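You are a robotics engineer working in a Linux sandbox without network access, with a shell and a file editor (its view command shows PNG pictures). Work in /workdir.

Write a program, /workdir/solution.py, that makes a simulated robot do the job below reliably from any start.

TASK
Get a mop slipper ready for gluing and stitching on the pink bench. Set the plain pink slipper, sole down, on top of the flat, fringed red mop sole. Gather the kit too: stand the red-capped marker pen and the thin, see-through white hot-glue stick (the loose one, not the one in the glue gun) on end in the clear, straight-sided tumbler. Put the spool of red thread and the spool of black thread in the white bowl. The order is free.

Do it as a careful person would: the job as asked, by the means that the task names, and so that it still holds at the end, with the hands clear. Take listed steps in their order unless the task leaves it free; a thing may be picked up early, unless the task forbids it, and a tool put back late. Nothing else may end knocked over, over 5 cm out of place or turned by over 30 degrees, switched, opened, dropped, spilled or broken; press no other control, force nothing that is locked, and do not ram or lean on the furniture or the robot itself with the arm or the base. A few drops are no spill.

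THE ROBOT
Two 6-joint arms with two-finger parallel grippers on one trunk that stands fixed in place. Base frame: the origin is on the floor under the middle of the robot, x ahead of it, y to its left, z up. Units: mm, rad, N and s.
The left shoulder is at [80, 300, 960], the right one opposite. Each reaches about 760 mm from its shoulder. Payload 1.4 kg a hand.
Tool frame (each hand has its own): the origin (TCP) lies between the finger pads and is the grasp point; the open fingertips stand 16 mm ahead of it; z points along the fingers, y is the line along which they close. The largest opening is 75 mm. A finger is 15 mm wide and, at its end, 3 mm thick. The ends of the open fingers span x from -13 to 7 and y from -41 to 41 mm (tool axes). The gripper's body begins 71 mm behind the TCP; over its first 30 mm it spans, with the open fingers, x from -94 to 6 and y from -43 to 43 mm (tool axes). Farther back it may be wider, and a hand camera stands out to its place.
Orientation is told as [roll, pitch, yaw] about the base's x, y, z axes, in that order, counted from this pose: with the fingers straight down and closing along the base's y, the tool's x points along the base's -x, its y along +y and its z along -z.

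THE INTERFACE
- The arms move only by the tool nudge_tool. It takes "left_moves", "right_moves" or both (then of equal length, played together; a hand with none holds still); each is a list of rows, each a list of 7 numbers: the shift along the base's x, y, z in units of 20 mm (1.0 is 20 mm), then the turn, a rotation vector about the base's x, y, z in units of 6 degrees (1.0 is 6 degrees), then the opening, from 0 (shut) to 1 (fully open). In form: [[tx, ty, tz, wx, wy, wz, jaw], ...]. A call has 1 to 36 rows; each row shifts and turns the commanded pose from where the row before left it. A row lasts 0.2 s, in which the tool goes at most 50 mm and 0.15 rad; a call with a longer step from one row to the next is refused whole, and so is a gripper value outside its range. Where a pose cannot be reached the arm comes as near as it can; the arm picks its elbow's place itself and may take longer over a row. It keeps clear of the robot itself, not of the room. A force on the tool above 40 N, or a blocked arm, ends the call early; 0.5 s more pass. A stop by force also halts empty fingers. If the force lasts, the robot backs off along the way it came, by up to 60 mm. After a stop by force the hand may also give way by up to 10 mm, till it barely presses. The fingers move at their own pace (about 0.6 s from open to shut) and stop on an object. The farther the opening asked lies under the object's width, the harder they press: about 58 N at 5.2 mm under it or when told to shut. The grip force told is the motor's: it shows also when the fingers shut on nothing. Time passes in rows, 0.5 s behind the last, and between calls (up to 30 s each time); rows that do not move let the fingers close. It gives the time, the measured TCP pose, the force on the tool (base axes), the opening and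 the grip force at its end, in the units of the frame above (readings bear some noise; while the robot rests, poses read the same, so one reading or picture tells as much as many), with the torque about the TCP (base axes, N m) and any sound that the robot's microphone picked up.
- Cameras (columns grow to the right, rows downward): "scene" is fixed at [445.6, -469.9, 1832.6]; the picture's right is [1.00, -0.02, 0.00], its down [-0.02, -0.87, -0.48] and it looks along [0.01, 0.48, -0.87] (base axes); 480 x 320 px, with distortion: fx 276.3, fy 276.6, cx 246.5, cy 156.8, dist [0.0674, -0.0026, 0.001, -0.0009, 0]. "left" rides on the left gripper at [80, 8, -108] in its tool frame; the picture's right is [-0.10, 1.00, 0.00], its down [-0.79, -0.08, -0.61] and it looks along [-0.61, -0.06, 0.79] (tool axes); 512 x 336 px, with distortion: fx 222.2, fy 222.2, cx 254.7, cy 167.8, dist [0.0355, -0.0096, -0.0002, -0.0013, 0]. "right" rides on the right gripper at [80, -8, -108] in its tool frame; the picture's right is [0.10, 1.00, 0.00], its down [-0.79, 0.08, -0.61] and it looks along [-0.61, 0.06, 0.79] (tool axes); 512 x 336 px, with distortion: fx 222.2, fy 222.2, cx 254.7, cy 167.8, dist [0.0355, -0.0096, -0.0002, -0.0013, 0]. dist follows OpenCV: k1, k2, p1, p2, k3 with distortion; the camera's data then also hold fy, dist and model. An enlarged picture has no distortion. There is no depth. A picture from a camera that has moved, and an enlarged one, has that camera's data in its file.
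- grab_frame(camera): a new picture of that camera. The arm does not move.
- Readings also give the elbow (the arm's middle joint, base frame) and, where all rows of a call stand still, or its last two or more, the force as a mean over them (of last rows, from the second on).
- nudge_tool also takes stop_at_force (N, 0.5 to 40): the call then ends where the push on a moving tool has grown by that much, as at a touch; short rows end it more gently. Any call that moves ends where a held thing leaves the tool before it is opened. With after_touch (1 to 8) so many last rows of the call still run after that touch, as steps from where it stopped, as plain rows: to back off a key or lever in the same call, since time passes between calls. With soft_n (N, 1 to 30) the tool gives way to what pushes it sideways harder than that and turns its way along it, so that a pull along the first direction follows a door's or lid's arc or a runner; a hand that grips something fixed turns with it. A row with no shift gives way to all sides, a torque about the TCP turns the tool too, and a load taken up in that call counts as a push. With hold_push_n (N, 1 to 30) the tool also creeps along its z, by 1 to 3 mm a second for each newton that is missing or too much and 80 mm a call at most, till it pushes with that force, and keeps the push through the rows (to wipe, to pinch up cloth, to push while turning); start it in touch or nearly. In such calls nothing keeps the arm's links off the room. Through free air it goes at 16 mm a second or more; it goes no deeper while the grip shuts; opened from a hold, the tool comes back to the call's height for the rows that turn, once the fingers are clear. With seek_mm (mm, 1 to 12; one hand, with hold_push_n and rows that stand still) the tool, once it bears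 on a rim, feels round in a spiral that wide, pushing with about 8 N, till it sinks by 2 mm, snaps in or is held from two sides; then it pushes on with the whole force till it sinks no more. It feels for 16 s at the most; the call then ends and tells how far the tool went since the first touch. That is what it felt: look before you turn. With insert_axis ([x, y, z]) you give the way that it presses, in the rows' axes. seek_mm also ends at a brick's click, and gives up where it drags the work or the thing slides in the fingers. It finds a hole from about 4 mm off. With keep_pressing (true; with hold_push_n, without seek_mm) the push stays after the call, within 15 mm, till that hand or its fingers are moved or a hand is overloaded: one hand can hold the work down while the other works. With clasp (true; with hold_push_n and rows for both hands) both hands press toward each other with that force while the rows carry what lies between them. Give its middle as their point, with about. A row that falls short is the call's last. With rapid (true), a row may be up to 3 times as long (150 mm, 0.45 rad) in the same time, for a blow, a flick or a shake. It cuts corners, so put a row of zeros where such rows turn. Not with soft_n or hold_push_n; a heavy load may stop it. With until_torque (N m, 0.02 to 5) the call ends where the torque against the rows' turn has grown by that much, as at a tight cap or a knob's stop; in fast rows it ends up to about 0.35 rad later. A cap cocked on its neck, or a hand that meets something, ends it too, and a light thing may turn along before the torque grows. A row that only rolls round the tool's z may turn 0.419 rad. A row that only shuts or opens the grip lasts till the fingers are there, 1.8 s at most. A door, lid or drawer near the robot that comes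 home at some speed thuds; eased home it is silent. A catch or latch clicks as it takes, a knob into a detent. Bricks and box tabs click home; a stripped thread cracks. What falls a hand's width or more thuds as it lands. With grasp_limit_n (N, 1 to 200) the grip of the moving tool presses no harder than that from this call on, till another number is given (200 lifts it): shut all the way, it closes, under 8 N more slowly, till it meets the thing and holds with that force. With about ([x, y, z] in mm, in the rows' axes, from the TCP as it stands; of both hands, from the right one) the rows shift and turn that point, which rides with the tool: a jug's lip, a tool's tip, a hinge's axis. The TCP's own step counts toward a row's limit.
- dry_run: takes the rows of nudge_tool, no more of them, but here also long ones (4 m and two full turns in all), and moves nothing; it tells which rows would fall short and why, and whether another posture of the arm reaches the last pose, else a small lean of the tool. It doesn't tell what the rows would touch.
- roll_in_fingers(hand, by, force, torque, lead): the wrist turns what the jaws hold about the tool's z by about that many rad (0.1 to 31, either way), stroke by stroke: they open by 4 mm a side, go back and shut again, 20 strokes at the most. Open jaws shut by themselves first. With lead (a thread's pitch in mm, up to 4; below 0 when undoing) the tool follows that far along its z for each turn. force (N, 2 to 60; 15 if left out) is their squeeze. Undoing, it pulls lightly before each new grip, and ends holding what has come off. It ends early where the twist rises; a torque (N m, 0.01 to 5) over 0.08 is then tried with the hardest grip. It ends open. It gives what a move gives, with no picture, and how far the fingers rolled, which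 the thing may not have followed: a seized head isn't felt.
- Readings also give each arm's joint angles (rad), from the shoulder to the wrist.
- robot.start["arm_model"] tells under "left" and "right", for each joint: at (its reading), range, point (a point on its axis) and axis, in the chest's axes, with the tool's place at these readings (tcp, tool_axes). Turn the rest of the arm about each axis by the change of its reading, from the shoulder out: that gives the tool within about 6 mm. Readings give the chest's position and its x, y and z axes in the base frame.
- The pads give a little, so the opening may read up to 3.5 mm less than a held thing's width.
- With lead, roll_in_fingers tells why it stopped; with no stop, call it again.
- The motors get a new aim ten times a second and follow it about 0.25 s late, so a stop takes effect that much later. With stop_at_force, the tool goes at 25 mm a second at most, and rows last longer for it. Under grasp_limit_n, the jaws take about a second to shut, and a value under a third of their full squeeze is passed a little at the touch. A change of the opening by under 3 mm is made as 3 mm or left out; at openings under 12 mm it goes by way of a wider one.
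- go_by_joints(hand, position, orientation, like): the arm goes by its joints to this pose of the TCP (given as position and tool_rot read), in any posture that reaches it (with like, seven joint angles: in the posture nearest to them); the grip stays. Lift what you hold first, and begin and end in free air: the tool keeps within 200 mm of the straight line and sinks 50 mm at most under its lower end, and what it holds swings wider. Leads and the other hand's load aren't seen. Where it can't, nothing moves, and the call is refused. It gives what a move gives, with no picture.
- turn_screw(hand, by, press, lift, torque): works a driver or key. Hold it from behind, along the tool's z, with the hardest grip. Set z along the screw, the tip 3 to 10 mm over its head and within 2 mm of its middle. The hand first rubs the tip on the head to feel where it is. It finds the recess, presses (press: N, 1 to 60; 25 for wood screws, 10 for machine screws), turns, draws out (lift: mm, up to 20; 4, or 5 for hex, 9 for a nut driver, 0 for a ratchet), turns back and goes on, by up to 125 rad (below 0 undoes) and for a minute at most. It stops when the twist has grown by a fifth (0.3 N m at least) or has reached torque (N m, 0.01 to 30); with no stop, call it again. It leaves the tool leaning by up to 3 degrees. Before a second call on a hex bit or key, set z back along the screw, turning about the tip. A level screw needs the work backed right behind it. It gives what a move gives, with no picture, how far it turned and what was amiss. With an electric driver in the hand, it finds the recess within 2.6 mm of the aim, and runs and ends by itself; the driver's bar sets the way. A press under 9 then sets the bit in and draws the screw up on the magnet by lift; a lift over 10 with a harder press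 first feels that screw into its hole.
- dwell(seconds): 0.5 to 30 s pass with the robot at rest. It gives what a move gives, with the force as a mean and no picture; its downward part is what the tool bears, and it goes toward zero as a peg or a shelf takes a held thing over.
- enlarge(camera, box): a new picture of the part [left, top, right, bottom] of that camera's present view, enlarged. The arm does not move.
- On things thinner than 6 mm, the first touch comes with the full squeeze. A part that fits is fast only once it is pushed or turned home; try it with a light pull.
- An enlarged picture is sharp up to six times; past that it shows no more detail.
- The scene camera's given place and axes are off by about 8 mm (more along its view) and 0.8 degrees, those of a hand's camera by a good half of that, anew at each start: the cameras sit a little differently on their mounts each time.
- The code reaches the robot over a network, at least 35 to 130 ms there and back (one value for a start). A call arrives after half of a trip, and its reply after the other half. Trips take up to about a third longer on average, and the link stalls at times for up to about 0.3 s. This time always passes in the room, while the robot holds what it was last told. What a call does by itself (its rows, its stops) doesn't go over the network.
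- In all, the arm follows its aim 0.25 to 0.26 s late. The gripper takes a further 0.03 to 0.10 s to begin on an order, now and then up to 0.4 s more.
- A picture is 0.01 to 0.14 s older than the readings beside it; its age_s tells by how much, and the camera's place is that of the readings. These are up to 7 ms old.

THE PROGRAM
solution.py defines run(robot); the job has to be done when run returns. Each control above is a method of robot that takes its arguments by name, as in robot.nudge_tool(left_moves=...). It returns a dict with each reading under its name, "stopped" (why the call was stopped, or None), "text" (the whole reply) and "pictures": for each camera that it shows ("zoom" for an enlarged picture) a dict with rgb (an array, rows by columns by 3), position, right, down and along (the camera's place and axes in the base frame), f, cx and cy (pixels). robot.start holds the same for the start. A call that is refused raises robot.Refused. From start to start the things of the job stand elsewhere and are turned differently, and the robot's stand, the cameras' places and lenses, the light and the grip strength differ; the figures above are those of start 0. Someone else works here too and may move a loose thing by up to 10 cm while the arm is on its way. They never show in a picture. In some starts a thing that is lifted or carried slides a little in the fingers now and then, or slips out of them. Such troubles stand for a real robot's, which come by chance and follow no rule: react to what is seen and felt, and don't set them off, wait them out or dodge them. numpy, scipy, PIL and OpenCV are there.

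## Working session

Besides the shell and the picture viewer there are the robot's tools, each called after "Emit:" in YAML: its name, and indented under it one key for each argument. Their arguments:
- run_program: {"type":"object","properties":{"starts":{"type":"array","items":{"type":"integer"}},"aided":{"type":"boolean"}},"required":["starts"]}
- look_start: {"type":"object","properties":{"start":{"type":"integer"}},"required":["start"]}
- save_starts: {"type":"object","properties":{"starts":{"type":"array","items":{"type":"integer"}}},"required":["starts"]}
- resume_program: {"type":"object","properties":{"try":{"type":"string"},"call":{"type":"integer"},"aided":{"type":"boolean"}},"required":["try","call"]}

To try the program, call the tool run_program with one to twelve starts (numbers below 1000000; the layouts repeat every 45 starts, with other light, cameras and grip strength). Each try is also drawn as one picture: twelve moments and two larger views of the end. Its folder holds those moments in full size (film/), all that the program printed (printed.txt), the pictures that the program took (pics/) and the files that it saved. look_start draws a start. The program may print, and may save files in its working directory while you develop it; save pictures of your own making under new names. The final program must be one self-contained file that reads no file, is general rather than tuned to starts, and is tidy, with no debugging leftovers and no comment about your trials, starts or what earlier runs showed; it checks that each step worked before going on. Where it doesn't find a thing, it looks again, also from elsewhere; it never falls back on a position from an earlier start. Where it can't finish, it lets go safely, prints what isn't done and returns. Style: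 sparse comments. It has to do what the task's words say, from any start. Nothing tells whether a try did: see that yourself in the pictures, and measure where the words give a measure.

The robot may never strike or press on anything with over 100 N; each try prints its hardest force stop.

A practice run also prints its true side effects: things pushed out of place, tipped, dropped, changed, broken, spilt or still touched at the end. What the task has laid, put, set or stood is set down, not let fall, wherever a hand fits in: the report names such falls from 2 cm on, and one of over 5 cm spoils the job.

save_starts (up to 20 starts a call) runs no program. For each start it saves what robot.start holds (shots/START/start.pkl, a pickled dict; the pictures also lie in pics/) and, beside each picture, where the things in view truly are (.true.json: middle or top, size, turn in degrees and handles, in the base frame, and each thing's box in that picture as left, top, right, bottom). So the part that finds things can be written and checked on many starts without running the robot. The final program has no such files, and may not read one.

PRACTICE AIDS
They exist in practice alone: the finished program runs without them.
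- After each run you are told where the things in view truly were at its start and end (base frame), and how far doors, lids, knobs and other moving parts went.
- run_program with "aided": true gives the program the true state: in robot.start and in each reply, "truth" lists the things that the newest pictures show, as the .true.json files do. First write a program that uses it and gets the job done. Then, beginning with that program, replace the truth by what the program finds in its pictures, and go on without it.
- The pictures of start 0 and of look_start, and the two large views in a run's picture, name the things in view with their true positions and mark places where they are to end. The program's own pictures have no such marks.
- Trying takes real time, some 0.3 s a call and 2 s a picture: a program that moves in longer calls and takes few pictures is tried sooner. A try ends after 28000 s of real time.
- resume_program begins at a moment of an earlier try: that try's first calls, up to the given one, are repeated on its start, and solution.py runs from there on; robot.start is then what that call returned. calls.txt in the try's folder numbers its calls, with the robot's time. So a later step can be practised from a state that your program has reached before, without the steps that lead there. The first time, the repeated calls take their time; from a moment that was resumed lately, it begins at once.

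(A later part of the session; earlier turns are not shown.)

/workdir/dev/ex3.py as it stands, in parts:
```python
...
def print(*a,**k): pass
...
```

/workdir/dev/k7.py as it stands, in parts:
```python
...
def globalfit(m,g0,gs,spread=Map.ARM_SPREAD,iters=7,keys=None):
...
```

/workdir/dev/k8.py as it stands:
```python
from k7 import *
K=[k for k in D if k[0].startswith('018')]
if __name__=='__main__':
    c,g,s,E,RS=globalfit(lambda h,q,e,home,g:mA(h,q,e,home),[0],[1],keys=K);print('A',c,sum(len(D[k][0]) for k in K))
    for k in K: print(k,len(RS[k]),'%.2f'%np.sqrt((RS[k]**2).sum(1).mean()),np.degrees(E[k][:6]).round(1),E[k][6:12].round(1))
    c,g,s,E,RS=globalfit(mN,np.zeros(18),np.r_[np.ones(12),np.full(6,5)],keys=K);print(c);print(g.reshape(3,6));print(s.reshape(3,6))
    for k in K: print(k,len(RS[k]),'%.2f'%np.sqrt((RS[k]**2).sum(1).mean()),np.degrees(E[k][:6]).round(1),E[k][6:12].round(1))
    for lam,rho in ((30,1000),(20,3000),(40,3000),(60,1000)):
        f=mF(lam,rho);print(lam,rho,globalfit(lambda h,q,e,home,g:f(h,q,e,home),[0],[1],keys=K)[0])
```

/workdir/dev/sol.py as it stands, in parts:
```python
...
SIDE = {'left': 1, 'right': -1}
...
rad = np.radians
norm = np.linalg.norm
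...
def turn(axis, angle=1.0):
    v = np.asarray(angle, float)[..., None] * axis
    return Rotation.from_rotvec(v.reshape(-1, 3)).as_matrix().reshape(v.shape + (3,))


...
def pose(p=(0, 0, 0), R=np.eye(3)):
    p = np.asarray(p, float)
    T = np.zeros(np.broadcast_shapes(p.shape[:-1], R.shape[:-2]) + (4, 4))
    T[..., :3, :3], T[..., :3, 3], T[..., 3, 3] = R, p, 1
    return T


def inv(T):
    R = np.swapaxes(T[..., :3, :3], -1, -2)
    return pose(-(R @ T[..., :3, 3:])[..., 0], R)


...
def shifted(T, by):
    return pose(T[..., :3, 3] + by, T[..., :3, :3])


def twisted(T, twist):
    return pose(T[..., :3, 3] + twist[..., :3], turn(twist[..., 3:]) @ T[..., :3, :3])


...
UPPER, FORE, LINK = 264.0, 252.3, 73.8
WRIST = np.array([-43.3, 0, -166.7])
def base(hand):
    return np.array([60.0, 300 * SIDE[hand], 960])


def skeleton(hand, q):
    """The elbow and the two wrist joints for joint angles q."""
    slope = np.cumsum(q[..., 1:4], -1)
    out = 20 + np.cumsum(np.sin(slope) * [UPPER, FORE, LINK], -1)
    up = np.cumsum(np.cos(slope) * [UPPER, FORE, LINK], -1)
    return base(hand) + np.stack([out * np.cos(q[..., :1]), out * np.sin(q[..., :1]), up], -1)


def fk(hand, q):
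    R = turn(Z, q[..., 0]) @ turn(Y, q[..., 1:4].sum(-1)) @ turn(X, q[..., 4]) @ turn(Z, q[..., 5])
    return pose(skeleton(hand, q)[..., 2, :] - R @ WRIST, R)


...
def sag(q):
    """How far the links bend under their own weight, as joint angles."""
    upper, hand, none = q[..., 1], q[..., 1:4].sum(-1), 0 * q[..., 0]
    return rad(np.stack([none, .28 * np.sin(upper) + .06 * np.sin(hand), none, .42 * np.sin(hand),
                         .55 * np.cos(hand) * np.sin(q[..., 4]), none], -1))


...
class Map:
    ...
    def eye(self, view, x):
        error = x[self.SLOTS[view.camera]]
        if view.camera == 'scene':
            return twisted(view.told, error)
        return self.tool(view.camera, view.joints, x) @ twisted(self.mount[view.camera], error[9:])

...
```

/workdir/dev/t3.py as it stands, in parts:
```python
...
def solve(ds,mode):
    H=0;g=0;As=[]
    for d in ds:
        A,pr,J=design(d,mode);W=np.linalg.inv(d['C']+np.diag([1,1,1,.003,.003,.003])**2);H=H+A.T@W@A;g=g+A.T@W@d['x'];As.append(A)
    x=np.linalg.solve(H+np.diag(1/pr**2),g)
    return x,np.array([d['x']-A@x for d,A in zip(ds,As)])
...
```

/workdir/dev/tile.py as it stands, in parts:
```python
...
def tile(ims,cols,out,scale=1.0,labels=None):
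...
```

```bash
cd /workdir/dev; cat > k11.py <<'E'
from k8 import *
def poe(h,q,e,home,g):
    q=q+e[:6]-sag(home)+sag(q); x=e[15:].reshape(-1,6)
    t=lambda v:pose(v[:3],turn(v[3:]))
    T=pose(base(h)+e[6:9])@t(x[0])@pose(R=turn(Z,q[:,0]))@pose(20*X)@t(x[1])@pose(R=turn(Y,q[:,1]))@pose(UPPER*Z)@t(x[2])@pose(R=turn(Y,q[:,2]))@pose(FORE*Z)@t(x[3])@pose(R=turn(Y,q[:,3]))@pose(LINK*Z)@t(x[4])@pose(R=turn(X,q[:,4]))@t(x[5])@pose(R=turn(Z,q[:,5]))@pose(-WRIST)
    return T
S=np.r_[rad([5,5,5,5,4,4]),20,20,20,5,5,5,rad([.4]*3),np.tile(np.r_[15,15,15,rad([3,3,3])],6)]
KK=[k for k in K if k[0][9:]+k[1][0] in('34r','32l','18l','29l','17l')]
c,g,sd,E,RS=globalfit(poe,[0],[1],S,keys=KK);print(c)
for k in KK:
    e=E[k];print(k,'%.2f'%np.sqrt((RS[k]**2).sum(1).mean()),np.degrees(e[:6]).round(1),e[6:12].round(0))
    print((e[15:].reshape(-1,6)*[1,1,1,57.3,57.3,57.3]).round(1).tolist())
k=KK[-1]
for k in KK[-2:]:
  v,mount,home=D[k];e=E[k];q=np.array([x['q'] for x in v]);T=np.array([x['true'] for x in v])
  t=tw(poe(k[1],q,e,home,g)@twisted(mount,e[9:15]),T)
  for x,a,r in zip(v,t,RS[k]):
    F=turn(Z,-x['q'][0]);print(x['i'],np.degrees(x['q']).round(0),(F@a[:3]).round(0),np.degrees(F@a[3:]).round(1),'%.1f'%norm(r))
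E
python3 k11.py | sed -e 's/  */ /g; s/\[ /[/g; s/\.\([] ]\)/\1/g'
```

```text
920.9749344075246
('018_start17', 'left') 2.28 [0.5 -0.3 -0 -2.5 0.5 1.8] [-10 1 -2 -1 -3 -1]
[[-5.8, 0.8, -0.9, 0.1, 0.2, 0.2], [-0.9, 0.8, -0.9, 1.7, -0.1, 0.2], [-0.5, 0.7, 12.8, -1.5, -0.0, -1.1], [5.0, 0.4, 0.3, 0.1, -0.9, -0.4], [1.2, 0.4, 1.3, 0.3, -1.0, -0.4], [1.2, 2.9, -6.1, 0.3, -0.2, 1.0]]
('018_start18', 'left') 2.42 [0.1 1.6 -0.6 1.7 -1.3 1.7] [11 -4 1 -7 -1 0]
[[6.4, -2.1, 0.3, 0.3, -0.8, 0.0], [-9.8, -0.3, 0.3, 0.5, 0.6, 0.0], [4.3, -0.3, -5.8, -0.8, -0.2, -0.8], [-4.8, -0.2, 0.4, 0.0, 0.6, 0.0], [1.1, -0.2, -3.1, -0.7, 0.6, 0.2], [1.2, 0.7, 2.5, -0.7, 0.1, 1.0]]
('018_start29', 'left') 2.05 [-0.3 1.9 -0.6 2.3 -1 -1.9] [10 0 0 -5 3 -0]
[[5.4, 0.0, 0.2, 0.6, -1.0, -0.1], [-2.7, 0.5, 0.1, 0.2, 0.7, -0.1], [4.7, 0.5, -6.9, -1.3, -0.2, -0.5], [-5.8, 0.7, -2.5, -0.4, 0.8, 0.0], [0.1, 0.7, -5.5, -0.6, 0.8, 0.9], [0.2, 1.8, -1.4, -0.6, -0.3, -1.1]]
('018_start32', 'left') 2.14 [0 0.1 -0.4 -2.3 0.1 2.4] [-7 1 -5 9 2 -1]
[[-4.1, 0.3, -2.9, -0.2, -0.4, 0.0], [-9.7, -0.8, -2.8, 0.6, 0.0, 0.0], [1.0, -0.8, 17.8, -0.8, -0.1, -0.3], [3.8, -1.0, -0.8, 0.1, -0.8, -0.2], [1.1, -1.0, 3.9, 0.0, -0.9, 0.0], [1.2, 3.2, -7.5, 0.0, -0.2, 1.3]]
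('018_start34', 'right') 3.09 [-0.2 2.3 -0.7 2.4 1.6 -1.4] [10 3 3 1 -4 0]
[[5.9, 1.5, 1.6, -0.3, -1.2, -0.1], [-6.7, 0.4, 1.5, -0.2, 0.8, -0.1], [6.0, 0.4, -10.7, 1.4, -0.3, 0.9], [-6.4, -0.0, 1.8, -0.3, 0.9, -0.4], [1.1, -0.1, -4.9, 0.9, 0.8, -0.2], [1.2, -2.1, 0.1, 0.9, 0.1, -0.8]]
1 [-0 26 78 76 -0 0] [-2 -0 -2] [0.1 -0.3 -0.1] 1.3
3 [-7 -4 68 82 17 7] [5 2 2] [-0 -0.2 0.2] 3.2
5 [-4 24 38 91 21 9] [-5 -0 2] [0.1 -0.2 -0.2] 2.8
7 [9 37 28 89 11 27] [-1 -1 1] [0.1 0 -0 ] 0.8
9 [2 46 19 93 -2 36] [0 -5 2] [0.4 0.4 0.5] 2.2
11 [-13 51 13 84 11 16] [3 0 1] [0.1 0.4 0.1] 1.9
13 [-20 43 10 87 6 25] [6 2 -2] [-0.1 0.3 -0 ] 3.3
15 [-32 39 11 91 15 17] [2 -0 -2] [0.2 0.1 0.3] 1.7
17 [-12 46 11 92 35 27] [3 0 -0] [0.1 0.3 0.1] 1.7
19 [12 19 38 94 6 53] [-1 0 1] [0 0.1 -0.1] 0.8
21 [-1 31 25 88 -0 58] [2 -2 -0] [0 0.1 -0 ] 0.9
23 [-7 48 15 63 16 57] [2 -2 -4] [-0.1 0.3 -0.1] 1.3
25 [-28 54 17 78 19 70] [1 1 -2] [-0.3 0.5 -0.1] 1.9
27 [-22 48 25 64 14 84] [-3 -1 -4] [-0.6 0.1 0.1] 1.7
29 [-27 52 19 73 4 97] [1 4 -1] [-0.4 0.2 -0.1] 1.2
31 [-7 40 31 84 22 99] [-4 -2 0] [0 -0.2 0.1] 1.9
33 [-1 22 56 73 14 76] [-3 1 -1] [-0.3 -0.1 -0 ] 1.6
35 [4 16 55 84 35 48] [-2 1 2] [0 -0.2 -0.1] 1.4
37 [4 37 25 95 27 72] [-1 -1 -1] [-0 0.2 0.2] 0.9
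39 [-32 51 16 93 23 105] [1 1 -1] [0 -0 0.1] 1.4
41 [-31 30 55 43 2 55] [-6 -2 1] [0.1 -0.3 0.1] 4.2
43 [-31 15 68 41 19 59] [-3 -4 -5] [0 -0.7 0.3] 2.1
45 [-30 7 82 57 3 49] [4 0 -2] [-0.2 -0.1 0.1] 2.3
47 [-13 -3 100 18 12 22] [8 1 -4] [-0.2 -0.2 -0.2] 2.7
49 [-4 11 82 42 23 2] [-1 2 1] [0.1 0.1 -0.2] 1.2
51 [-15 41 37 71 -26 26] [-1 1 2] [0 0.4 -0.1] 1.4
53 [-31 55 10 95 -28 18] [6 5 -0] [-0.1 0.4 0.2] 4.6
55 [-33 29 45 94 -14 -13] [-2 -2 1] [-0 -0.2 -0.1] 2.1
57 [-27 29 29 98 -20 -19] [-2 -2 -0] [0 -0.3 0 ] 2.0
59 [-23 25 45 93 -6 -58] [-2 -2 0] [0.2 -0.3 0.1] 1.5
61 [-18 49 19 95 18 -66] [4 1 -1] [-0 0.3 -0.1] 2.3
63 [-20 25 45 86 19 -83] [-3 -3 2] [0.1 -0.1 -0.1] 2.9
65 [-15 19 68 96 25 -40] [4 1 2] [-0.4 0.6 0.1] 1.5
67 [-29 64 5 43 18 46] [-6 -4 2] [0.1 -0.5 0.6] 1.8
69 [-7 9 83 45 30 109] [-1 1 -1] [-0.1 -0.2 -0.1] 0.8
71 [-24 5 100 24 22 90] [2 -2 -2] [-0.1 -0.3 0 ] 1.9
73 [11 -4 101 38 12 54] [9 0 -5] [-0.2 0.4 -0.2] 3.0
75 [0 27 80 73 0 -0] [-3 1 0] [-0.2 -0.8 0.1] 1.7
77 [22 -2 82 74 6 -6] [-3 -1 -5] [0.3 -0.3 -0.4] 3.2
79 [1 13 69 60 8 -34] [1 -0 -2] [0.3 -0.4 0.4] 1.9
81 [-11 -4 100 38 -22 -34] [-3 -3 -4] [0.2 0.1 -0.4] 3.5
83 [15 -4 100 24 7 -22] [-3 -5 -1] [0.2 -0.2 -0.1] 3.3
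85 [2 30 68 27 -18 -55] [2 5 7] [-0.4 -0.5 0.1] 5.0
87 [3 25 55 48 -23 -62] [2 5 2] [0.2 -0.6 0.1] 4.5
89 [-13 32 29 74 -6 -67] [4 2 4] [-0.2 0.3 0.2] 3.0
91 [-14 42 30 91 -13 -46] [2 -1 -0] [0 0.4 0 ] 1.6
93 [-2 29 26 93 -22 -29] [3 1 0] [0.1 0.2 0.1] 1.5
95 [2 40 16 95 -31 -38] [0 -4 0] [-0 0.6 -0.3] 3.1
97 [22 32 26 95 -16 -14] [1 1 -1] [0 -0.2 -0.2] 1.2
99 [18 50 11 89 -3 -14] [-2 -3 -1] [-0.2 0.8 -0.3] 3.7
101 [30 35 32 96 12 -1] [2 2 1] [-0 -0 0] 2.3
103 [30 22 38 87 -7 17] [4 2 1] [-0.1 -0.5 0.6] 4.2
105 [22 20 46 92 1 34] [3 2 1] [0.1 -0.1 0.2] 2.5
107 [12 39 38 76 -19 48] [1 0 1] [-0 -0 0.1] 1.3
109 [2 25 56 79 -30 55] [0 5 2] [-0.2 -0.1 0.2] 2.8
111 [-3 13 82 59 -27 35] [-2 0 -1] [-0 -0.1 -0.2] 1.2
113 [28 0 101 24 -11 20] [-1 -5 -1] [-0.2 -0.5 -0.2] 4.0
115 [32 -2 69 68 10 29] [-2 -1 -4] [0 -0.7 -0.2] 2.5
117 [7 0 82 91 -5 70] [-5 -1 -3] [0.3 -0 -0.4] 3.8
119 [19 23 46 73 -16 97] [0 3 0] [-0.1 -0.7 0.5] 3.1
121 [29 39 19 75 4 95] [-1 0 1] [-0.1 0.3 -0.2] 1.5
123 [35 51 23 68 17 75] [2 1 1] [-0.1 0.9 0 ] 2.0
125 [17 51 18 89 -4 58] [-2 -3 -0] [-0.1 0.5 -0.4] 3.7
127 [30 42 14 86 -9 18] [-1 -1 1] [-0 0.3 -0.4] 2.0
129 [29 39 8 94 -0 11] [-2 -1 1] [-0.1 0.5 -0.5] 3.0
131 [14 37 40 73 8 -11] [3 3 0] [-0.1 -0.2 0.2] 3.0
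133 [32 50 19 84 17 -28] [-0 0 -1] [0.1 0.1 -0.2] 1.0
135 [27 41 24 83 5 -40] [0 2 -1] [0 -0 -0.2] 1.4
137 [5 49 9 93 19 -62] [-3 -5 -2] [-0.6 1 -0.2] 6.0
139 [11 55 10 63 -23 -97] [-2 -6 0] [-0.4 0.5 -0.1] 4.5
141 [23 59 7 81 -23 -105] [-1 -2 -2] [-0.1 0.9 -0.2] 3.3
143 [-2 55 4 72 -33 -71] [-0 5 3] [-0.8 0.3 0.2] 2.4
145 [2 17 58 56 -23 -89] [-2 1 -1] [0.1 -1.1 0.6] 3.1
148 [35 35 41 94 27 104] [1 4 4] [-0.1 -0 0.4] 3.8
```

```bash
cd /workdir/dev; cat > k12.py <<'E'
from k8 import *
def mk(kind,allc=False):
    def m(h,q,e,home,g):
        lam,rho,lim=np.exp(g[:3])
        at=fk(h,np.array([home,home+e[:6]]))[:,:3,3]
        c=at[0]-at[1]+e[6:9]*allc
        k=(h,q.tobytes())
        if k not in JC: JC[k]=jac(h,q)
        J=JC[k]*np.r_[1,1,1,rho,rho,rho][:,None]
        dq=(np.swapaxes(J,1,2)@np.linalg.solve(J@np.swapaxes(J,1,2)+lam**2*np.eye(6),np.r_[c,0,0,0][:,None]*np.ones((len(q),1,1))))[...,0]
        size=np.abs(dq).max(1) if kind=='max' else norm(dq,axis=1)
        if kind=='clip': dq=np.clip(dq,-lim,lim)
        elif kind=='soft': dq=dq/np.sqrt(1+(size/lim)**2)[:,None]
        else: dq=dq*np.minimum(1,lim/np.maximum(size,1e-9))[:,None]
        return shifted(fk(h,q+e[:6]+dq-sag(home)+sag(q)),e[6:9]*(not allc))
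    return m
S=np.r_[rad([1,1,1,3,2.3,2.6]),1,1,1,4.5,4.5,4.5,rad([.4]*3)]
if __name__=='__main__':
  for kind in('max','norm','soft','clip'):
    c,g,sd,E,RS=globalfit(mk(kind),np.log([15,1000,.2]),[.5,.5,.5],S,keys=K,iters=10);print(kind,c,np.exp(g))
    if c<2200:
      for k in K:
        e=E[k];print(' ',k[0][9:],k[1][0],'%.2f'%np.sqrt((RS[k]**2).sum(1).mean()),np.degrees(e[:6]).round(1),e[6:9].round(0),e[9:12].round(0),np.degrees(e[12:15]).round(1))
E
python3 k12.py | sed -e 's/  */ /g; s/\[ /[/g; s/\.\([] ]\)/\1/g'
```

```text
max 1800.8582917257936 [9.25 995.77 0.15]
 17 l 2.27 [1.2 0.8 -1.3 -4.2 1.6 3.1] [1 1 0] [-1 -4 -5] [-0.1 0.3 -0 ]
 17 r 2.34 [-0.2 1.3 -0.3 4.5 1.3 0 ] [-2 -1 0] [2 -3 -2] [-0.3 0.5 0.1]
 18 l 2.49 [0.4 1.2 -0.8 3.4 -2.5 3.6] [-2 0 0] [-7 -2 3] [-0.5 -0 -0.2]
 18 r 1.44 [0.1 0.3 -0.5 1.5 -0.1 1.5] [0 1 2] [1 -3 -1] [-0.5 0.4 0.2]
 20 l 2.22 [0.1 0.4 -0.2 2.6 -2.8 -1 ] [-1 -1 0] [-1 -7 2] [0.7 -0.3 -0.4]
 20 r 1.89 [0.2 0.7 -0.4 -3.6 0.4 -0.3] [-0 -1 -0] [-4 2 1] [-0.3 -0.1 -0.2]
 29 l 2.74 [0.6 2.1 -1.5 4.2 -1.6 -1.5] [-2 0 -0] [-4 2 -3] [0 -0.3 -0.4]
 29 r 1.34 [-0.3 0.3 -0.1 -0.6 -1.2 -6.1] [0 -0 1] [-1 3 -3] [-0.2 -0.5 -0.3]
 32 l 1.70 [0.1 0.7 -0.3 -5.2 0.5 3.4] [0 1 -1] [9 2 -6] [-0.5 -0 0.2]
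 32 r 1.42 [0.6 0.1 0.2 -1.2 2.9 2.2] [-0 0 1] [3 1 -2] [-0 -0.4 0 ]
 34 l 1.20 [-0.3 -0.2 -0.3 2.1 -0.8 2.7] [1 -0 -0] [0 1 -7] [-0.3 -0.3 0 ]
 34 r 3.47 [-1 2 -1.3 4.9 2.5 -2.9] [-2 -2 1] [2 -5 -3] [-0.3 -0.5 0 ]
norm 1783.5256788222384 [8.31 951.96 0.19]
 17 l 2.27 [1.2 0.8 -1.3 -4.2 1.6 3.1] [1 0 0] [-1 -4 -5] [-0.1 0.2 -0 ]
 17 r 2.20 [-0.3 1.2 -0.2 4.5 1.3 -0.1] [-2 -1 1] [2 -3 -2] [-0.3 0.4 0.2]
 18 l 2.48 [0.4 1.2 -0.7 3.3 -2.5 3.6] [-2 0 1] [-7 -2 3] [-0.5 0 -0.2]
 18 r 1.44 [0.1 0.3 -0.5 1.5 -0.1 1.5] [0 1 2] [1 -3 -1] [-0.5 0.4 0.2]
 20 l 2.21 [0.1 0.5 -0.2 2.6 -2.8 -0.9] [-1 -1 0] [-1 -7 2] [0.7 -0.3 -0.4]
 20 r 1.86 [0.2 0.7 -0.3 -3.7 0.4 -0.3] [-0 -1 -0] [-4 2 1] [-0.3 -0.1 -0.2]
 29 l 2.74 [0.6 2.1 -1.5 4.2 -1.6 -1.5] [-2 0 -0] [-4 2 -3] [0 -0.3 -0.4]
 29 r 1.34 [-0.3 0.3 -0.1 -0.6 -1.2 -6.1] [0 -0 1] [-1 3 -3] [-0.2 -0.5 -0.3]
 32 l 1.68 [0.1 0.7 -0.3 -5.3 0.5 3.4] [0 1 -0] [9 2 -6] [-0.5 -0 0.2]
 32 r 1.42 [0.6 0.1 0.2 -1.2 2.9 2.2] [-0 0 1] [3 1 -2] [-0 -0.4 0 ]
 34 l 1.22 [-0.3 -0.2 -0.1 1.9 -0.8 2.7] [0 -0 -0] [1 1 -7] [-0.3 -0.3 0 ]
 34 r 3.49 [-1 2 -1.4 4.9 2.5 -2.9] [-2 -2 1] [2 -5 -3] [-0.3 -0.5 0 ]
soft 1906.8977108320425 [4.47 1166.23 0.21]
 17 l 2.68 [1.1 0.9 -1.5 -4.2 1.6 3 ] [-1 -0 0] [-1 -4 -6] [-0.1 0.3 -0.1]
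 17 r 2.35 [-0.3 1 -0 4.5 1.3 -0.1] [-1 -0 1] [1 -3 -1] [-0.3 0.4 0.2]
 18 l 2.58 [0.4 1 -0.4 3.2 -2.5 3.7] [-1 -1 1] [-8 -3 3] [-0.5 0 -0.4]
 18 r 1.43 [0.1 0.3 -0.4 1.4 -0.1 1.5] [0 1 2] [2 -3 -1] [-0.5 0.4 0.2]
 20 l 2.28 [0.1 0.4 -0.1 2.5 -2.9 -1 ] [-1 -2 0] [-1 -7 2] [0.6 -0.2 -0.4]
 20 r 2.00 [0.2 0.6 -0.2 -3.6 0.4 -0.4] [-1 -1 0] [-4 2 1] [-0.3 -0.1 -0 ]
 29 l 2.73 [0.6 1.6 -0.4 3.7 -1.6 -1.4] [-1 -1 0] [-4 1 -3] [-0 -0.3 -0.5]
 29 r 1.34 [-0.3 0.3 -0.1 -0.6 -1.2 -6.1] [0 -0 1] [-1 3 -3] [-0.2 -0.5 -0.3]
 32 l 2.08 [-0 0.8 -0.8 -4.9 0.5 3.4] [-1 1 -0] [10 2 -7] [-0.4 0 0.1]
 32 r 1.43 [0.6 0 0.2 -1.1 2.9 2.2] [-0 0 1] [3 1 -2] [-0 -0.4 0.1]
 34 l 1.22 [-0.3 -0.1 0.1 1.7 -0.8 2.7] [0 -0 -0] [1 1 -6] [-0.3 -0.3 0 ]
 34 r 3.48 [-1.1 1.6 -0.7 4.7 2.5 -3.3] [-1 0 1] [1 -4 -2] [-0.2 -0.5 0.4]
clip 2743.353352751009 [32.18 5906.5 0.21]
```

```bash
cd /workdir/dev; cat > k13.py <<'E'
from k12 import *
def ajac(h,q):
    sk=skeleton(h,q);T=fk(h,q);F=turn(Z,q[:,0]);y=F[:,:,1];n=len(q)
    R4=F@turn(Y,q[:,1:4].sum(1))
    ax=np.stack([np.tile(Z,(n,1)),y,y,y,R4[:,:,0],T[:,:3,2]],1)
    pt=np.stack([np.tile(base(h),(n,1)),base(h)+20*F[:,:,0],sk[:,0],sk[:,1],sk[:,2],sk[:,2]],1)
    return np.swapaxes(np.concatenate([np.cross(ax,T[:,None,:3,3]-pt),ax],2),1,2)
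def mk2(N=1,at_true=False,total=False,wsag=False):
    def m(h,q,e,home,g):
        lam,rho,lim=np.exp(g[:3])
        sg=sag(q)-sag(home)
        at=fk(h,np.array([home,home+e[:6]]))[:,:3,3]
        c=at[0]-at[1]
        cur=fk(h,q)[:,:3,3]-fk(h,q+e[:6])[:,:3,3]
        c=turn(Z,g[3]*(q[:,0]-home[0]))@c*(1+g[5])+g[4]*(cur-c)
        q0=q+e[:6]*at_true; goal=shifted(fk(h,q0),c); w=np.r_[1,1,1,rho,rho,rho]; dq=0*q
        for _ in range(N):
            J=ajac(h,q0+dq)*w[:,None]
            d=(np.swapaxes(J,1,2)@np.linalg.solve(J@np.swapaxes(J,1,2)+lam**2*np.eye(6),(tw(fk(h,q0+dq),goal)*w)[...,None]))[...,0]
            if not total: d=d*np.minimum(1,lim/np.maximum(norm(d,axis=1),1e-9))[:,None]
            dq=dq+d
        if total: dq=dq*np.minimum(1,lim/np.maximum(norm(dq,axis=1),1e-9))[:,None]
        return shifted(fk(h,q+e[:6]+dq+sg),e[6:9])
    return m
if __name__=='__main__':
  for o in(dict(),dict(at_true=True),dict(N=2),dict(N=3,total=True),dict(N=2,at_true=True)):
    c,g,sd,E,RS=globalfit(mk2(**o),np.r_[np.log([10,1000,.19/(1 if o.get('total') else o.get('N',1))]),0,0,0],[.5,.5,.5,.5,.5,.3],S,keys=K,iters=10);print(o,c,np.exp(g[:3]),g[3:],sd[3:])
    print([round(float(np.sqrt((RS[k]**2).sum(1).mean())),1) for k in K],flush=True)
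E
python3 k13.py | sed -e 's/  */ /g; s/\[ /[/g; s/\.\([] ]\)/\1/g'
```

```text
{} 1702.6155557548957 [6.92 778.45 0.2 ] [0.02 0.16 -0.04] [0.03 0.02 0.02]
[2.2, 2.1, 2.5, 1.5, 2.1, 1.9, 2.6, 1.4, 1.6, 1.4, 1.3, 3.3]
{'at_true': True} 1660.0843923894736 [8.15 874.08 0.21] [0.01 0.15 -0.03] [0.03 0.02 0.02]
[2.3, 2.1, 2.4, 1.4, 2.1, 1.8, 2.6, 1.4, 1.6, 1.4, 1.2, 3.2]
{'N': 2} 1731.2938637855154 [7.43 1090.56 0.1 ] [0.06 0.15 -0.05] [0.03 0.02 0.02]
[2.2, 2.2, 2.5, 1.4, 2.2, 1.9, 2.7, 1.4, 1.6, 1.4, 1.3, 3.3]
{'N': 3, 'total': True} 1862.1055524228127 [14.19 1754.54 0.17] [0.11 0.1 -0.06] [0.04 0.02 0.02]
[2.4, 2.2, 2.6, 1.4, 2.4, 1.9, 2.7, 1.4, 1.7, 1.4, 1.3, 3.6]
{'N': 2, 'at_true': True} 1727.18999578267 [3.8 1126.07 0.11] [-0 0.18 -0.03] [0.03 0.02 0.02]
[2.3, 2.1, 2.4, 1.5, 2.1, 1.9, 2.6, 1.4, 1.6, 1.4, 1.3, 3.4]
```

```bash
cd /workdir/dev; cat > k14.py <<'E'
from k13 import *
m=mk2(at_true=True)
KK=[k for k in K if k[0][9:]+k[1][0] in('34r','29l')]
c,g,sd,E,RS=globalfit(m,np.r_[np.log([8,870,.21]),0,0,0],[.01,.01,.01,.001,.001,.001],S,keys=KK,iters=10)
for k in KK:
  v,mount,home=D[k];e=E[k];q=np.array([x['q'] for x in v]);T=np.array([x['true'] for x in v])@inv(twisted(mount,e[9:15]))
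  t=tw(m(k[1],q,e,home,g),T);print(k,np.degrees(e[:6]))
  for x,a,r in sorted(zip(v,t,RS[k]),key=lambda z:z[0]['q'][2]):
    F=turn(Z,-x['q'][0]);print(x['i'],np.degrees(x['q']).round(0),(F@a[:3]).round(0),np.degrees(F@a[3:]).round(1),'%.1f'%norm(r))
E
python3 k14.py | sed -e 's/  */ /g; s/\[ /[/g; s/\.\([] ]\)/\1/g'
```

```text
('018_start29', 'left') [0.57 1.9 -1.1 4.02 -1.65 -1.47]
65 [-17 58 5 88 19 -74] [2 3 -2] [0.1 0.9 0.7] 3.7
15 [-12 47 5 94 35 27] [2 -1 -1] [-0 0.8 0.6] 3.0
19 [-18 53 9 53 -1 53] [1 8 2] [0.1 1.1 1.2] 4.0
11 [-20 42 12 86 6 25] [1 3 -1] [0 0.5 1.1] 3.7
71 [-16 62 13 37 34 91] [7 -5 5] [2.4 0.7 -0.7] 3.0
13 [-32 39 14 89 15 17] [1 2 -2] [0.2 0.6 0.4] 2.4
45 [-28 54 15 78 19 70] [-0 3 -3] [0.1 0.4 0.9] 3.7
73 [-32 51 16 93 22 105] [-1 2 -2] [0.3 0.2 0.8] 3.6
17 [-7 47 18 63 16 57] [-0 3 2] [0 0.3 0.8] 2.6
9 [2 46 20 93 -2 36] [-0 1 -0] [-0 0.1 0.8] 2.4
69 [-26 58 20 39 16 77] [5 -1 6] [2 1.1 -0.9] 2.2
63 [-18 48 20 95 18 -66] [-0 2 -0] [0.2 0.8 0.2] 2.3
43 [-22 48 25 64 15 84] [0 0 2] [0.2 -0.1 0.2] 1.2
21 [-20 44 25 67 -17 42] [-1 0 2] [0.1 -0.4 0.3] 1.4
47 [4 37 27 93 27 72] [0 -0 2] [-0.2 0.3 -0.1] 1.2
7 [9 37 29 90 11 27] [1 -1 1] [-0.3 0.1 -0.1] 1.0
57 [-27 30 29 97 -20 -18] [2 1 1] [0.2 -0.3 -0.6] 2.3
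41 [-7 40 29 85 22 99] [-1 -2 2] [-0 -0.3 0.3] 1.5
5 [-5 25 37 92 21 9] [-1 -2 1] [-0.1 -0.1 -0.6] 2.2
49 [13 20 37 94 6 53] [3 -2 -0] [-0.6 -0.3 -0.5] 2.5
67 [-2 48 38 37 16 53] [0 1 6] [-0.1 0.1 -0.1] 2.8
59 [-23 25 45 93 -6 -58] [-2 -0 -1] [0.2 -0.3 -0.5] 2.4
61 [-20 24 45 86 19 -83] [-4 -3 -0] [0.2 -0 -0.9] 3.9
55 [-33 28 46 94 -14 -13] [-3 2 -1] [0.5 -0.1 -0.5] 2.8
23 [-31 30 54 44 2 55] [-2 -4 -0] [0.3 -0.3 -0.7] 2.8
3 [-12 23 55 68 11 -15] [-2 -2 0] [-0.1 -0.2 -0.5] 2.2
51 [4 15 56 84 35 48] [-1 -3 -0] [-0.3 -0.1 -0.4] 2.0
39 [6 15 68 88 3 110] [-1 4 1] [-0.2 -1.3 -0.9] 2.3
53 [-7 -4 68 82 17 7] [-1 1 -4] [-0.1 -0.1 -0.5] 2.2
27 [0 25 68 34 23 30] [-1 -3 5] [-0.3 -0.1 -0.3] 3.6
1 [0 27 80 73 0 0] [1 -1 -1] [0.6 -1.4 -0.2] 1.8
29 [-4 12 82 43 22 2] [-2 -2 -1] [-0.2 0.2 -0.4] 2.0
37 [-7 9 82 45 30 110] [-2 -5 0] [-0.3 -0.5 -0.5] 3.5
25 [-30 7 83 58 3 49] [-3 0 -3] [0.3 -0.2 -0.4] 2.5
33 [-18 -5 100 17 -25 43] [-2 1 0] [-0.1 -0.8 -0.7] 2.6
35 [-24 5 100 24 22 90] [-3 -3 -3] [0.1 -0.3 -0.5] 3.2
31 [-14 -3 100 18 12 22] [-1 -2 -3] [-0.2 -0.1 -0.4] 2.4
('018_start34', 'right') [-1.02 1.91 -1.24 4.85 2.59 -2.93]
143 [-2 55 4 72 -33 -71] [1 9 4] [-0.5 0.3 -0.6] 4.8
141 [23 59 7 81 -23 -105] [1 -3 -2] [-0.4 0.9 -1.1] 4.7
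129 [29 39 8 94 -0 11] [3 -2 -0] [-0.2 0.7 -1 ] 3.7
137 [5 49 9 93 19 -62] [-2 -3 -2] [-0.7 0.4 -0.9] 3.7
139 [11 55 10 63 -23 -97] [-1 -4 -1] [-0.1 0.4 -1 ] 3.8
99 [18 50 11 89 -3 -14] [2 -3 -1] [-0.4 0.8 -1 ] 3.8
127 [30 42 14 86 -9 18] [3 -3 -0] [-0.2 0.6 -0.8] 3.3
95 [2 40 16 95 -31 -38] [-0 -1 0] [-0 0.7 -0.5] 2.6
125 [17 51 18 89 -4 58] [0 -4 0] [-0.1 0.6 -0.8] 3.5
121 [29 39 19 75 4 95] [1 -2 1] [0.1 0.2 -0.4] 1.9
133 [32 50 19 84 17 -28] [1 -2 -1] [-0.4 -0.1 -0.8] 3.0
123 [35 51 23 68 17 75] [2 -3 0] [-0.1 0.8 -0.5] 3.2
135 [27 41 24 83 5 -40] [1 1 -1] [-0.3 -0.1 -0.6] 2.0
93 [-2 29 26 93 -22 -29] [-2 -1 1] [0.3 0.3 0.1] 2.7
97 [22 32 26 95 -16 -14] [0 1 -1] [-0.3 -0 -0.2] 1.2
89 [-13 32 29 74 -6 -67] [-1 -1 2] [0.4 -0 -0.1] 2.0
91 [-14 42 30 91 -13 -46] [-3 -4 -1] [0.2 0.3 -0.1] 3.1
101 [30 35 32 96 12 -1] [2 0 1] [-0.5 -0.1 -0.1] 1.9
107 [12 39 38 76 -19 48] [-2 -1 1] [0.1 0.2 0.2] 2.2
103 [30 22 38 87 -7 17] [-0 3 1] [-0.3 -0.2 0.8] 3.0
131 [14 37 40 73 8 -11] [0 2 1] [-0.1 -0.4 0 ] 1.2
148 [35 35 41 94 27 104] [1 -1 5] [-0.3 -0.4 0.6] 3.5
105 [22 20 46 92 1 34] [-1 -0 1] [-0.1 0 0.6] 2.2
119 [19 23 46 73 -16 97] [-3 2 1] [0.2 -0.6 0.9] 3.7
87 [3 25 55 48 -23 -62] [-2 7 1] [0.7 -0.6 0.3] 5.3
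109 [2 25 56 79 -30 55] [-2 4 2] [0.1 0.2 0.8] 3.5
145 [2 17 58 56 -23 -89] [-5 2 -2] [0.5 -1.2 1 ] 4.1
85 [2 30 68 27 -18 -55] [-1 8 4] [0.3 -0.5 0.2] 5.6
115 [32 -2 69 68 10 29] [-4 0 -2] [-0.1 -0.6 0.7] 2.6
79 [1 13 69 60 8 -34] [2 2 -1] [0.6 -0.8 0.8] 4.0
75 [0 27 80 73 0 -0] [0 1 -0] [-0.1 -0.9 0.8] 2.9
111 [-3 13 82 59 -27 35] [-1 2 -1] [0.4 0.1 0.9] 3.1
77 [22 -2 82 74 6 -6] [-2 -1 -3] [-0.1 -0.3 0.6] 2.3
117 [7 0 82 91 -5 70] [-3 -4 -3] [0.2 -0.1 0.8] 3.8
81 [-11 -4 100 38 -22 -34] [2 3 -4] [0.7 0.1 0.7] 3.1
83 [15 -4 100 24 7 -22] [-0 0 -1] [0.6 -0.4 0.8] 3.2
113 [28 0 101 24 -11 20] [-2 1 -1] [-0.1 -0.2 0.9] 3.4
```

```bash
cd /workdir/dev; cat > k15.py <<'E'
from k13 import *
def m3(h,q,e,home,g):
    lam,rho,lim=np.exp(g[:3])
    sg=sag(q)-sag(home)
    at=fk(h,np.array([home,home+e[:6]]))[:,:3,3]
    c=at[0]-at[1]
    cur=fk(h,q)[:,:3,3]-fk(h,q+e[:6])[:,:3,3]
    c=c+g[3]*(cur-c)+e[6:9]
    q0=q+e[:6]; w=np.r_[1,1,1,rho,rho,rho]
    J=ajac(h,q0)*w[:,None]
    t=np.c_[c,np.tile(e[15:18],(len(q),1))]*w
    d=(np.swapaxes(J,1,2)@np.linalg.solve(J@np.swapaxes(J,1,2)+lam**2*np.eye(6),t[...,None]))[...,0]
    d=d*np.minimum(1,lim/np.maximum(norm(d,axis=1),1e-9))[:,None]
    return fk(h,q0+d+sg)
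S3=np.r_[rad([1,1,1,3,2.3,2.6]),2,2,2,4.5,4.5,4.5,rad([.4]*3),rad([2,2,2])]
if __name__=='__main__':
    c,g,sd,E,RS=globalfit(m3,np.r_[np.log([8,870,.21]),0],[.5,.5,.5,.3],S3,keys=K,iters=10);print(c,np.exp(g[:3]),g[3:])
    for k in K:
        e=E[k];print(' ',k[0][9:],k[1][0],'%.2f'%np.sqrt((RS[k]**2).sum(1).mean()),np.degrees(e[:6]).round(1),e[6:9].round(0),e[9:12].round(0),np.degrees(e[12:15]).round(1),np.degrees(e[15:]).round(1))
E
python3 k15.py | sed -e 's/  */ /g; s/\[ /[/g; s/\.\([] ]\)/\1/g'
```

```text
1041.8663292960682 [8.49 434.63 0.19] [0.22]
 17 l 1.65 [1.6 0.8 -1 -4.7 1.4 2.3] [-1 -3 2] [-2 -3 -6] [-0.1 0.4 0.1] [-0 0.1 -1.4]
 17 r 1.45 [-0.7 0.5 0.8 4.9 1.5 0.3] [-4 1 1] [1 -3 0] [-0.2 0.7 0 ] [0.5 -1 1 ]
 18 l 1.61 [0.6 0.4 0.8 3.3 -2.7 2.6] [-4 -2 2] [-7 -1 4] [-0.6 0.1 0.1] [-0.1 -1 -1.1]
 18 r 1.44 [-0 0.4 -0.5 1.8 -0.3 1.6] [-0 1 2] [1 -3 -1] [-0.5 0.5 0.1] [-0 -0.4 0 ]
 20 l 1.62 [0.5 -0.1 1.1 2.2 -3 -1.7] [-4 -3 1] [-1 -6 3] [0.6 -0.2 -0 ] [-0.1 -0.6 -0.9]
 20 r 1.54 [0.1 0.8 0.2 -3.8 0.5 -0.2] [-2 1 4] [-4 1 1] [-0.3 -0 -0.1] [0.2 -0.7 0.4]
 29 l 1.57 [1 0.9 0.8 3.9 -1.7 -2.4] [-6 -2 1] [-5 2 -1] [-0.2 -0.1 -0.1] [-0.2 -1.2 -1.4]
 29 r 1.28 [-0.4 0.6 0 -0.6 -1.2 -5.8] [-1 1 2] [-1 2 -3] [-0.2 -0.4 -0.2] [-0.1 -0.6 0.3]
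 32 l 1.24 [0.1 0.7 0 -5.3 0.3 3.3] [-2 -1 3] [9 2 -6] [-0.5 0.1 0.1] [-0.4 -0.6 -0.5]
 32 r 1.35 [0.4 0.2 0.2 -1.2 2.9 2.5] [-1 1 2] [4 1 -2] [-0.1 -0.4 0.1] [-0.2 -0.2 0.4]
 34 l 1.15 [-0.4 -0.1 -0.3 2.8 -1 2.6] [0 -1 -0] [0 1 -7] [-0.3 -0.3 0.1] [-0.3 -0.7 -0 ]
 34 r 2.15 [-1.4 1.1 -0.2 5.4 3 -2.2] [-4 -1 2] [1 -5 0] [-0.1 -0.3 -0 ] [0.6 -1.1 1.7]
```

```bash
cd /workdir/dev; cat > k16.py <<'E'
from k13 import *
def mk4(extra):
  def m(h,q,e,home,g):
    lam,rho,lim=np.exp(g[:3])
    sg=sag(q)-sag(home)
    o=e[:6]
    at=fk(h,np.array([home,home+o]))[:,:3,3]
    c=at[0]-at[1]
    cur=fk(h,q)[:,:3,3]-fk(h,q+o)[:,:3,3]
    c=turn(Z,g[4]*(q[:,0]-home[0]))@c*(1+g[5])+g[3]*(cur-c)+e[6:9]
    x=np.r_[e[15:],np.zeros(21-len(e))]
    q0=q+o+x; w=np.r_[1,1,1,rho,rho,rho]
    J=ajac(h,q0)*w[:,None]
    t=np.c_[c,0*c]-J@x/w
    d=(np.swapaxes(J,1,2)@np.linalg.solve(J@np.swapaxes(J,1,2)+lam**2*np.eye(6),(t*w)[...,None]))[...,0]
    d=d*np.minimum(1,lim/np.maximum(norm(d,axis=1),1e-9))[:,None]
    return fk(h,q0+d+sg)
  return m,np.r_[rad([.4,.25,.25,3,2.3,2.6]),1.5,1.5,1.5,4.5,4.5,4.5,rad([.4]*3),rad([2.5]*extra)]
if __name__=='__main__':
  for n in (3,6):
    m,S4=mk4(n)
    c,g,sd,E,RS=globalfit(m,np.r_[np.log([8,870,.21]),0,0,0],[.5,.5,.5,.3,.3,.3],S4,keys=K,iters=12);print(c,np.exp(g[:3]),g[3:])
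    for k in K:
        e=E[k];print(' ',k[0][9:],k[1][0],'%.2f'%np.sqrt((RS[k]**2).sum(1).mean()),np.degrees(e[:6]).round(1),e[6:9].round(0),e[9:12].round(0),np.degrees(e[12:15]).round(1),np.degrees(e[15:]).round(1))
E
python3 k16.py | sed -e 's/  */ /g; s/\[ /[/g; s/\.\([] ]\)/\1/g'
```

```text
856.6101314021065 [13.41 738.42 0.18] [0.06 0.03 -0.04]
 17 l 1.31 [0.1 0.1 -0 -4.9 1.4 2.3] [1 -1 1] [-1 -3 -5] [-0.1 0.4 0 ] [2 0.8 -0.8]
 17 r 1.32 [0.3 -0.1 -0 5.2 1.3 0.2] [-0 -0 1] [1 -3 0] [-0.2 0.6 0 ] [-1.3 0.8 0.5]
 18 l 1.16 [-0.4 -0.1 -0 3.7 -2.7 2.9] [1 -1 0] [-8 -1 3] [-0.6 0 0.1] [1.9 1.4 -0.3]
 18 r 1.48 [0 0.1 -0.1 1.3 -0.2 1.5] [-0 1 2] [1 -3 -1] [-0.4 0.4 0.1] [-0.2 1 -0.6]
 20 l 1.61 [-0.4 0 0.1 2.6 -3 -1.7] [-0 -2 0] [-1 -6 3] [0.6 -0.2 -0 ] [2 0.4 0.2]
 20 r 1.56 [0.2 0.1 0.1 -3.7 0.4 -0.4] [-1 -0 1] [-4 2 1] [-0.2 -0.1 -0.1] [-0.4 1.2 0.2]
 29 l 1.32 [-0.4 0 0.1 4.3 -1.7 -2.3] [-0 -1 0] [-5 2 -1] [-0.2 -0.2 -0.1] [2 1.5 0 ]
 29 r 1.34 [-0.3 0.2 0 -0.6 -1.2 -6.1] [-0 -0 1] [-1 3 -3] [-0.2 -0.5 -0.2] [-0.1 -1.4 -0.9]
 32 l 1.20 [-0.2 -0 0.1 -5.2 0.5 3.4] [0 0 2] [9 2 -5] [-0.5 0 0.1] [0.6 1 -0.1]
 32 r 1.38 [0.6 0.1 -0 -1.1 2.9 2.1] [-1 1 1] [3 1 -2] [-0.1 -0.4 0.1] [0.1 -0.9 -1.6]
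 34 l 1.10 [-0.3 -0.3 0 2 -0.8 2.7] [1 -1 -0] [1 1 -7] [-0.3 -0.3 0 ] [0.4 0.4 0.9]
 34 r 1.63 [0.3 0.1 0.1 5 2.8 -2.2] [0 -2 2] [1 -5 -0] [-0.1 -0.4 -0.1] [-2.3 1.3 -0.2]
820.8442743844352 [13.16 618.53 0.16] [0.05 0.02 -0.06]
 17 l 1.31 [0.2 0.1 -0 -5 1.4 2.4] [1 -1 1] [-1 -4 -5] [-0.1 0.3 0.1] [1.9 0.5 -0.3 -0.2 -0.1 -0.2]
 17 r 1.30 [0.2 -0 0 5.1 1.3 0.1] [-0 -0 1] [1 -3 0] [-0.2 0.6 0 ] [-1.2 1.2 -0.3 0.4 0.1 0.2]
 18 l 1.15 [-0.4 -0.1 -0 3.6 -2.7 2.9] [0 -1 -0] [-8 -1 3] [-0.6 0.1 0 ] [1.8 1.5 -0.6 0.5 -0.1 0.1]
 18 r 1.48 [0 0.1 -0.1 1.3 -0.2 1.5] [-0 1 2] [1 -3 -1] [-0.5 0.4 0.1] [-0.1 1 -0.7 0.2 -0.3 0 ]
 20 l 1.58 [-0.4 0.1 0.1 2.5 -2.9 -1.6] [-0 -2 1] [-1 -6 3] [0.6 -0.2 -0 ] [1.5 0.9 -1.3 1 -0.5 -0.5]
 20 r 1.53 [0.2 0 -0 -3.5 0.4 -0.5] [-1 -0 1] [-4 2 1] [-0.3 -0.1 -0.1] [-0.2 0.9 1.1 -0.9 0.2 0.3]
 29 l 1.26 [-0.3 0.1 0.1 4.3 -1.6 -2.1] [-1 -1 0] [-5 2 -1] [-0.2 -0.2 -0.1] [1.6 1.8 -1 0.6 -0.6 -0.4]
 29 r 1.34 [-0.3 0.2 0 -0.6 -1.2 -6.1] [-0 -0 1] [-1 3 -3] [-0.2 -0.5 -0.2] [-0.1 -1.3 -0.9 -0.3 0.1 -0 ]
 32 l 1.14 [-0.1 -0.1 -0.1 -4.9 0.6 3.4] [0 0 1] [9 2 -6] [-0.5 0 0.1] [0.4 0.6 1.3 -1.2 -0.4 -0.2]
 32 r 1.39 [0.6 0.1 0 -1.1 2.9 2.1] [-1 1 1] [3 1 -2] [-0.1 -0.4 0.1] [0.1 -0.8 -1.5 -0.2 0.2 0 ]
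 34 l 1.09 [-0.3 -0.3 0 2 -0.8 2.7] [1 -1 -0] [1 1 -7] [-0.3 -0.3 0 ] [0.3 0.5 0.9 -0.5 -0.1 -0.1]
 34 r 1.44 [0.2 0.2 0.2 4.9 2.6 -2.3] [0 -2 2] [1 -5 -0] [-0.1 -0.5 -0.1] [-1.9 1.7 -1.5 1 0.8 0.2]
```

```bash
cd /workdir/dev; cat > k17.py <<'E'
from k13 import *
def sg(q,a):
    upper, fore, hand, none = q[..., 1], q[...,1]+q[...,2], q[..., 1:4].sum(-1), 0 * q[..., 0]
    return rad(np.stack([none, a[0]*np.sin(upper)+a[1]*np.sin(fore)+a[2]*np.sin(hand), a[3]*np.sin(fore)+a[4]*np.sin(hand), a[5]*np.sin(hand), a[6]*np.cos(hand)*np.sin(q[..., 4]), a[7]*np.sin(hand)*np.sin(q[...,5])], -1))
def mk5(kind,at_reading=False):
  def m(h,q,e,home,g):
    lam,rho,lim=np.exp(g[:3])
    o=e[:6]
    at=fk(h,np.array([home,home+o]))[:,:3,3]
    c=at[0]-at[1]+e[6:9]
    x=np.r_[e[15:]+rad(g[3:6])*[SIDE[h],1,1],0,0,0]
    w=np.r_[1,1,1,rho,rho,rho]
    J=ajac(h,q if at_reading else q+o+x)*w[:,None]
    d=(np.swapaxes(J,1,2)@np.linalg.solve(J@np.swapaxes(J,1,2)+lam**2*np.eye(6),np.r_[c,0,0,0][:,None]*np.ones((len(q),1,1))))[...,0]-x
    size=np.abs(d).max(1) if kind=='max' else norm(d,axis=1)
    d=d*np.minimum(1,lim/np.maximum(size,1e-9))[:,None]
    return fk(h,q+o+x+d+sg(q,g[6:])-sg(home,g[6:]))
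  return m
S5=np.r_[rad([.4,.25,.25,3,2.,2.6]),1.,1.,1.,4.5,4.5,4.5,rad([.4]*3),rad([1.3,1,1])]
if __name__=='__main__':
  for kind,ar in (('norm',False),('max',False),('norm',True)):
    c,g,sd,E,RS=globalfit(mk5(kind,ar),np.r_[np.log([13,740,.18]),0,0,0,.28,0,.06,0,0,.42,.55,0],[.5,.5,.5,1,1,1]+[.4]*8,S5,iters=8);print(kind,ar,c,np.exp(g[:3]),g[3:6],sd[3:6],'\n',g[6:],sd[6:])
    print('  rms',np.sqrt(np.mean([e**2 for e in E.values()],0))*np.r_[[57.3]*6,[1]*6,[57.3]*6]); print('  mean',np.mean([e for e in E.values()],0)*np.r_[[57.3]*6,[1]*6,[57.3]*6])
    print('  ',[(k[0][2:3]+k[0][9:]+k[1][0],round(float(np.sqrt((RS[k]**2).sum(1).mean())),1)) for k in D if np.sqrt((RS[k]**2).sum(1).mean())>2],flush=True)
E
time python3 k17.py | sed -e 's/  */ /g; s/\[ /[/g; s/\.\([] ]\)/\1/g'
```

```text
norm False 2424.586252796333 [12.65 750.28 0.17] [0.71 1.02 -0.18] [0.24 0.22 0.25] 
 [0.27 0.24 0.12 0.07 -0 0.23 0.28 -0.12] [0.04 0.23 0.07 0.27 0.12 0.11 0.07 0.04]
 rms [0.29 0.1 0.07 2.73 1.46 2.35 0.44 0.53 0.44 3.33 2.82 3.79 0.28 0.27 0.1 0.62 0.25 0.23]
 mean [-0.1 0.04 0.03 0.53 -0.17 0.49 0.12 -0.04 0.21 -0.81 -0.95 -1.63 -0.11 -0.07 0.02 0.08 0.01 -0 ]
 [('513r', 3.0), ('539r', 2.4), ('616r', 2.1), ('639r', 2.9), ('725r', 2.5)]
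max False 2443.1575213695546 [12.83 789.94 0.14] [0.72 1.08 -0.26] [0.24 0.22 0.24] 
 [0.26 0.23 0.14 0.07 -0.03 0.24 0.28 -0.12] [0.04 0.23 0.07 0.27 0.12 0.11 0.07 0.04]
 rms [0.29 0.1 0.06 2.73 1.46 2.35 0.46 0.53 0.42 3.33 2.82 3.8 0.28 0.27 0.1 0.61 0.24 0.22]
 mean [-0.11 0.04 0.03 0.54 -0.17 0.49 0.12 -0.04 0.2 -0.81 -0.95 -1.64 -0.11 -0.07 0.02 0.08 0.02 -0 ]
 [('513r', 3.0), ('517r', 2.0), ('539r', 2.4), ('616r', 2.1), ('639r', 2.9), ('725r', 2.5), ('727r', 2.3)]
norm True 2453.926335791577 [12.97 751.02 0.17] [0.74 1.05 -0.11] [0.24 0.22 0.25] 
 [0.26 0.24 0.13 0.09 -0.03 0.25 0.22 -0.13] [0.04 0.23 0.07 0.27 0.12 0.11 0.07 0.04]
 rms [0.29 0.11 0.07 2.72 1.45 2.35 0.46 0.5 0.45 3.32 2.81 3.79 0.28 0.26 0.1 0.64 0.23 0.22]
 mean [-0.1 0.04 0.03 0.53 -0.17 0.49 0.1 -0.04 0.22 -0.8 -0.94 -1.67 -0.11 -0.07 0.02 0.09 0.02 -0 ]
 [('513r', 3.0), ('539r', 2.4), ('616r', 2.1), ('639r', 2.9), ('725r', 2.6)]
real	0m27.440s
user	0m27.452s
sys	0m0.089s
```

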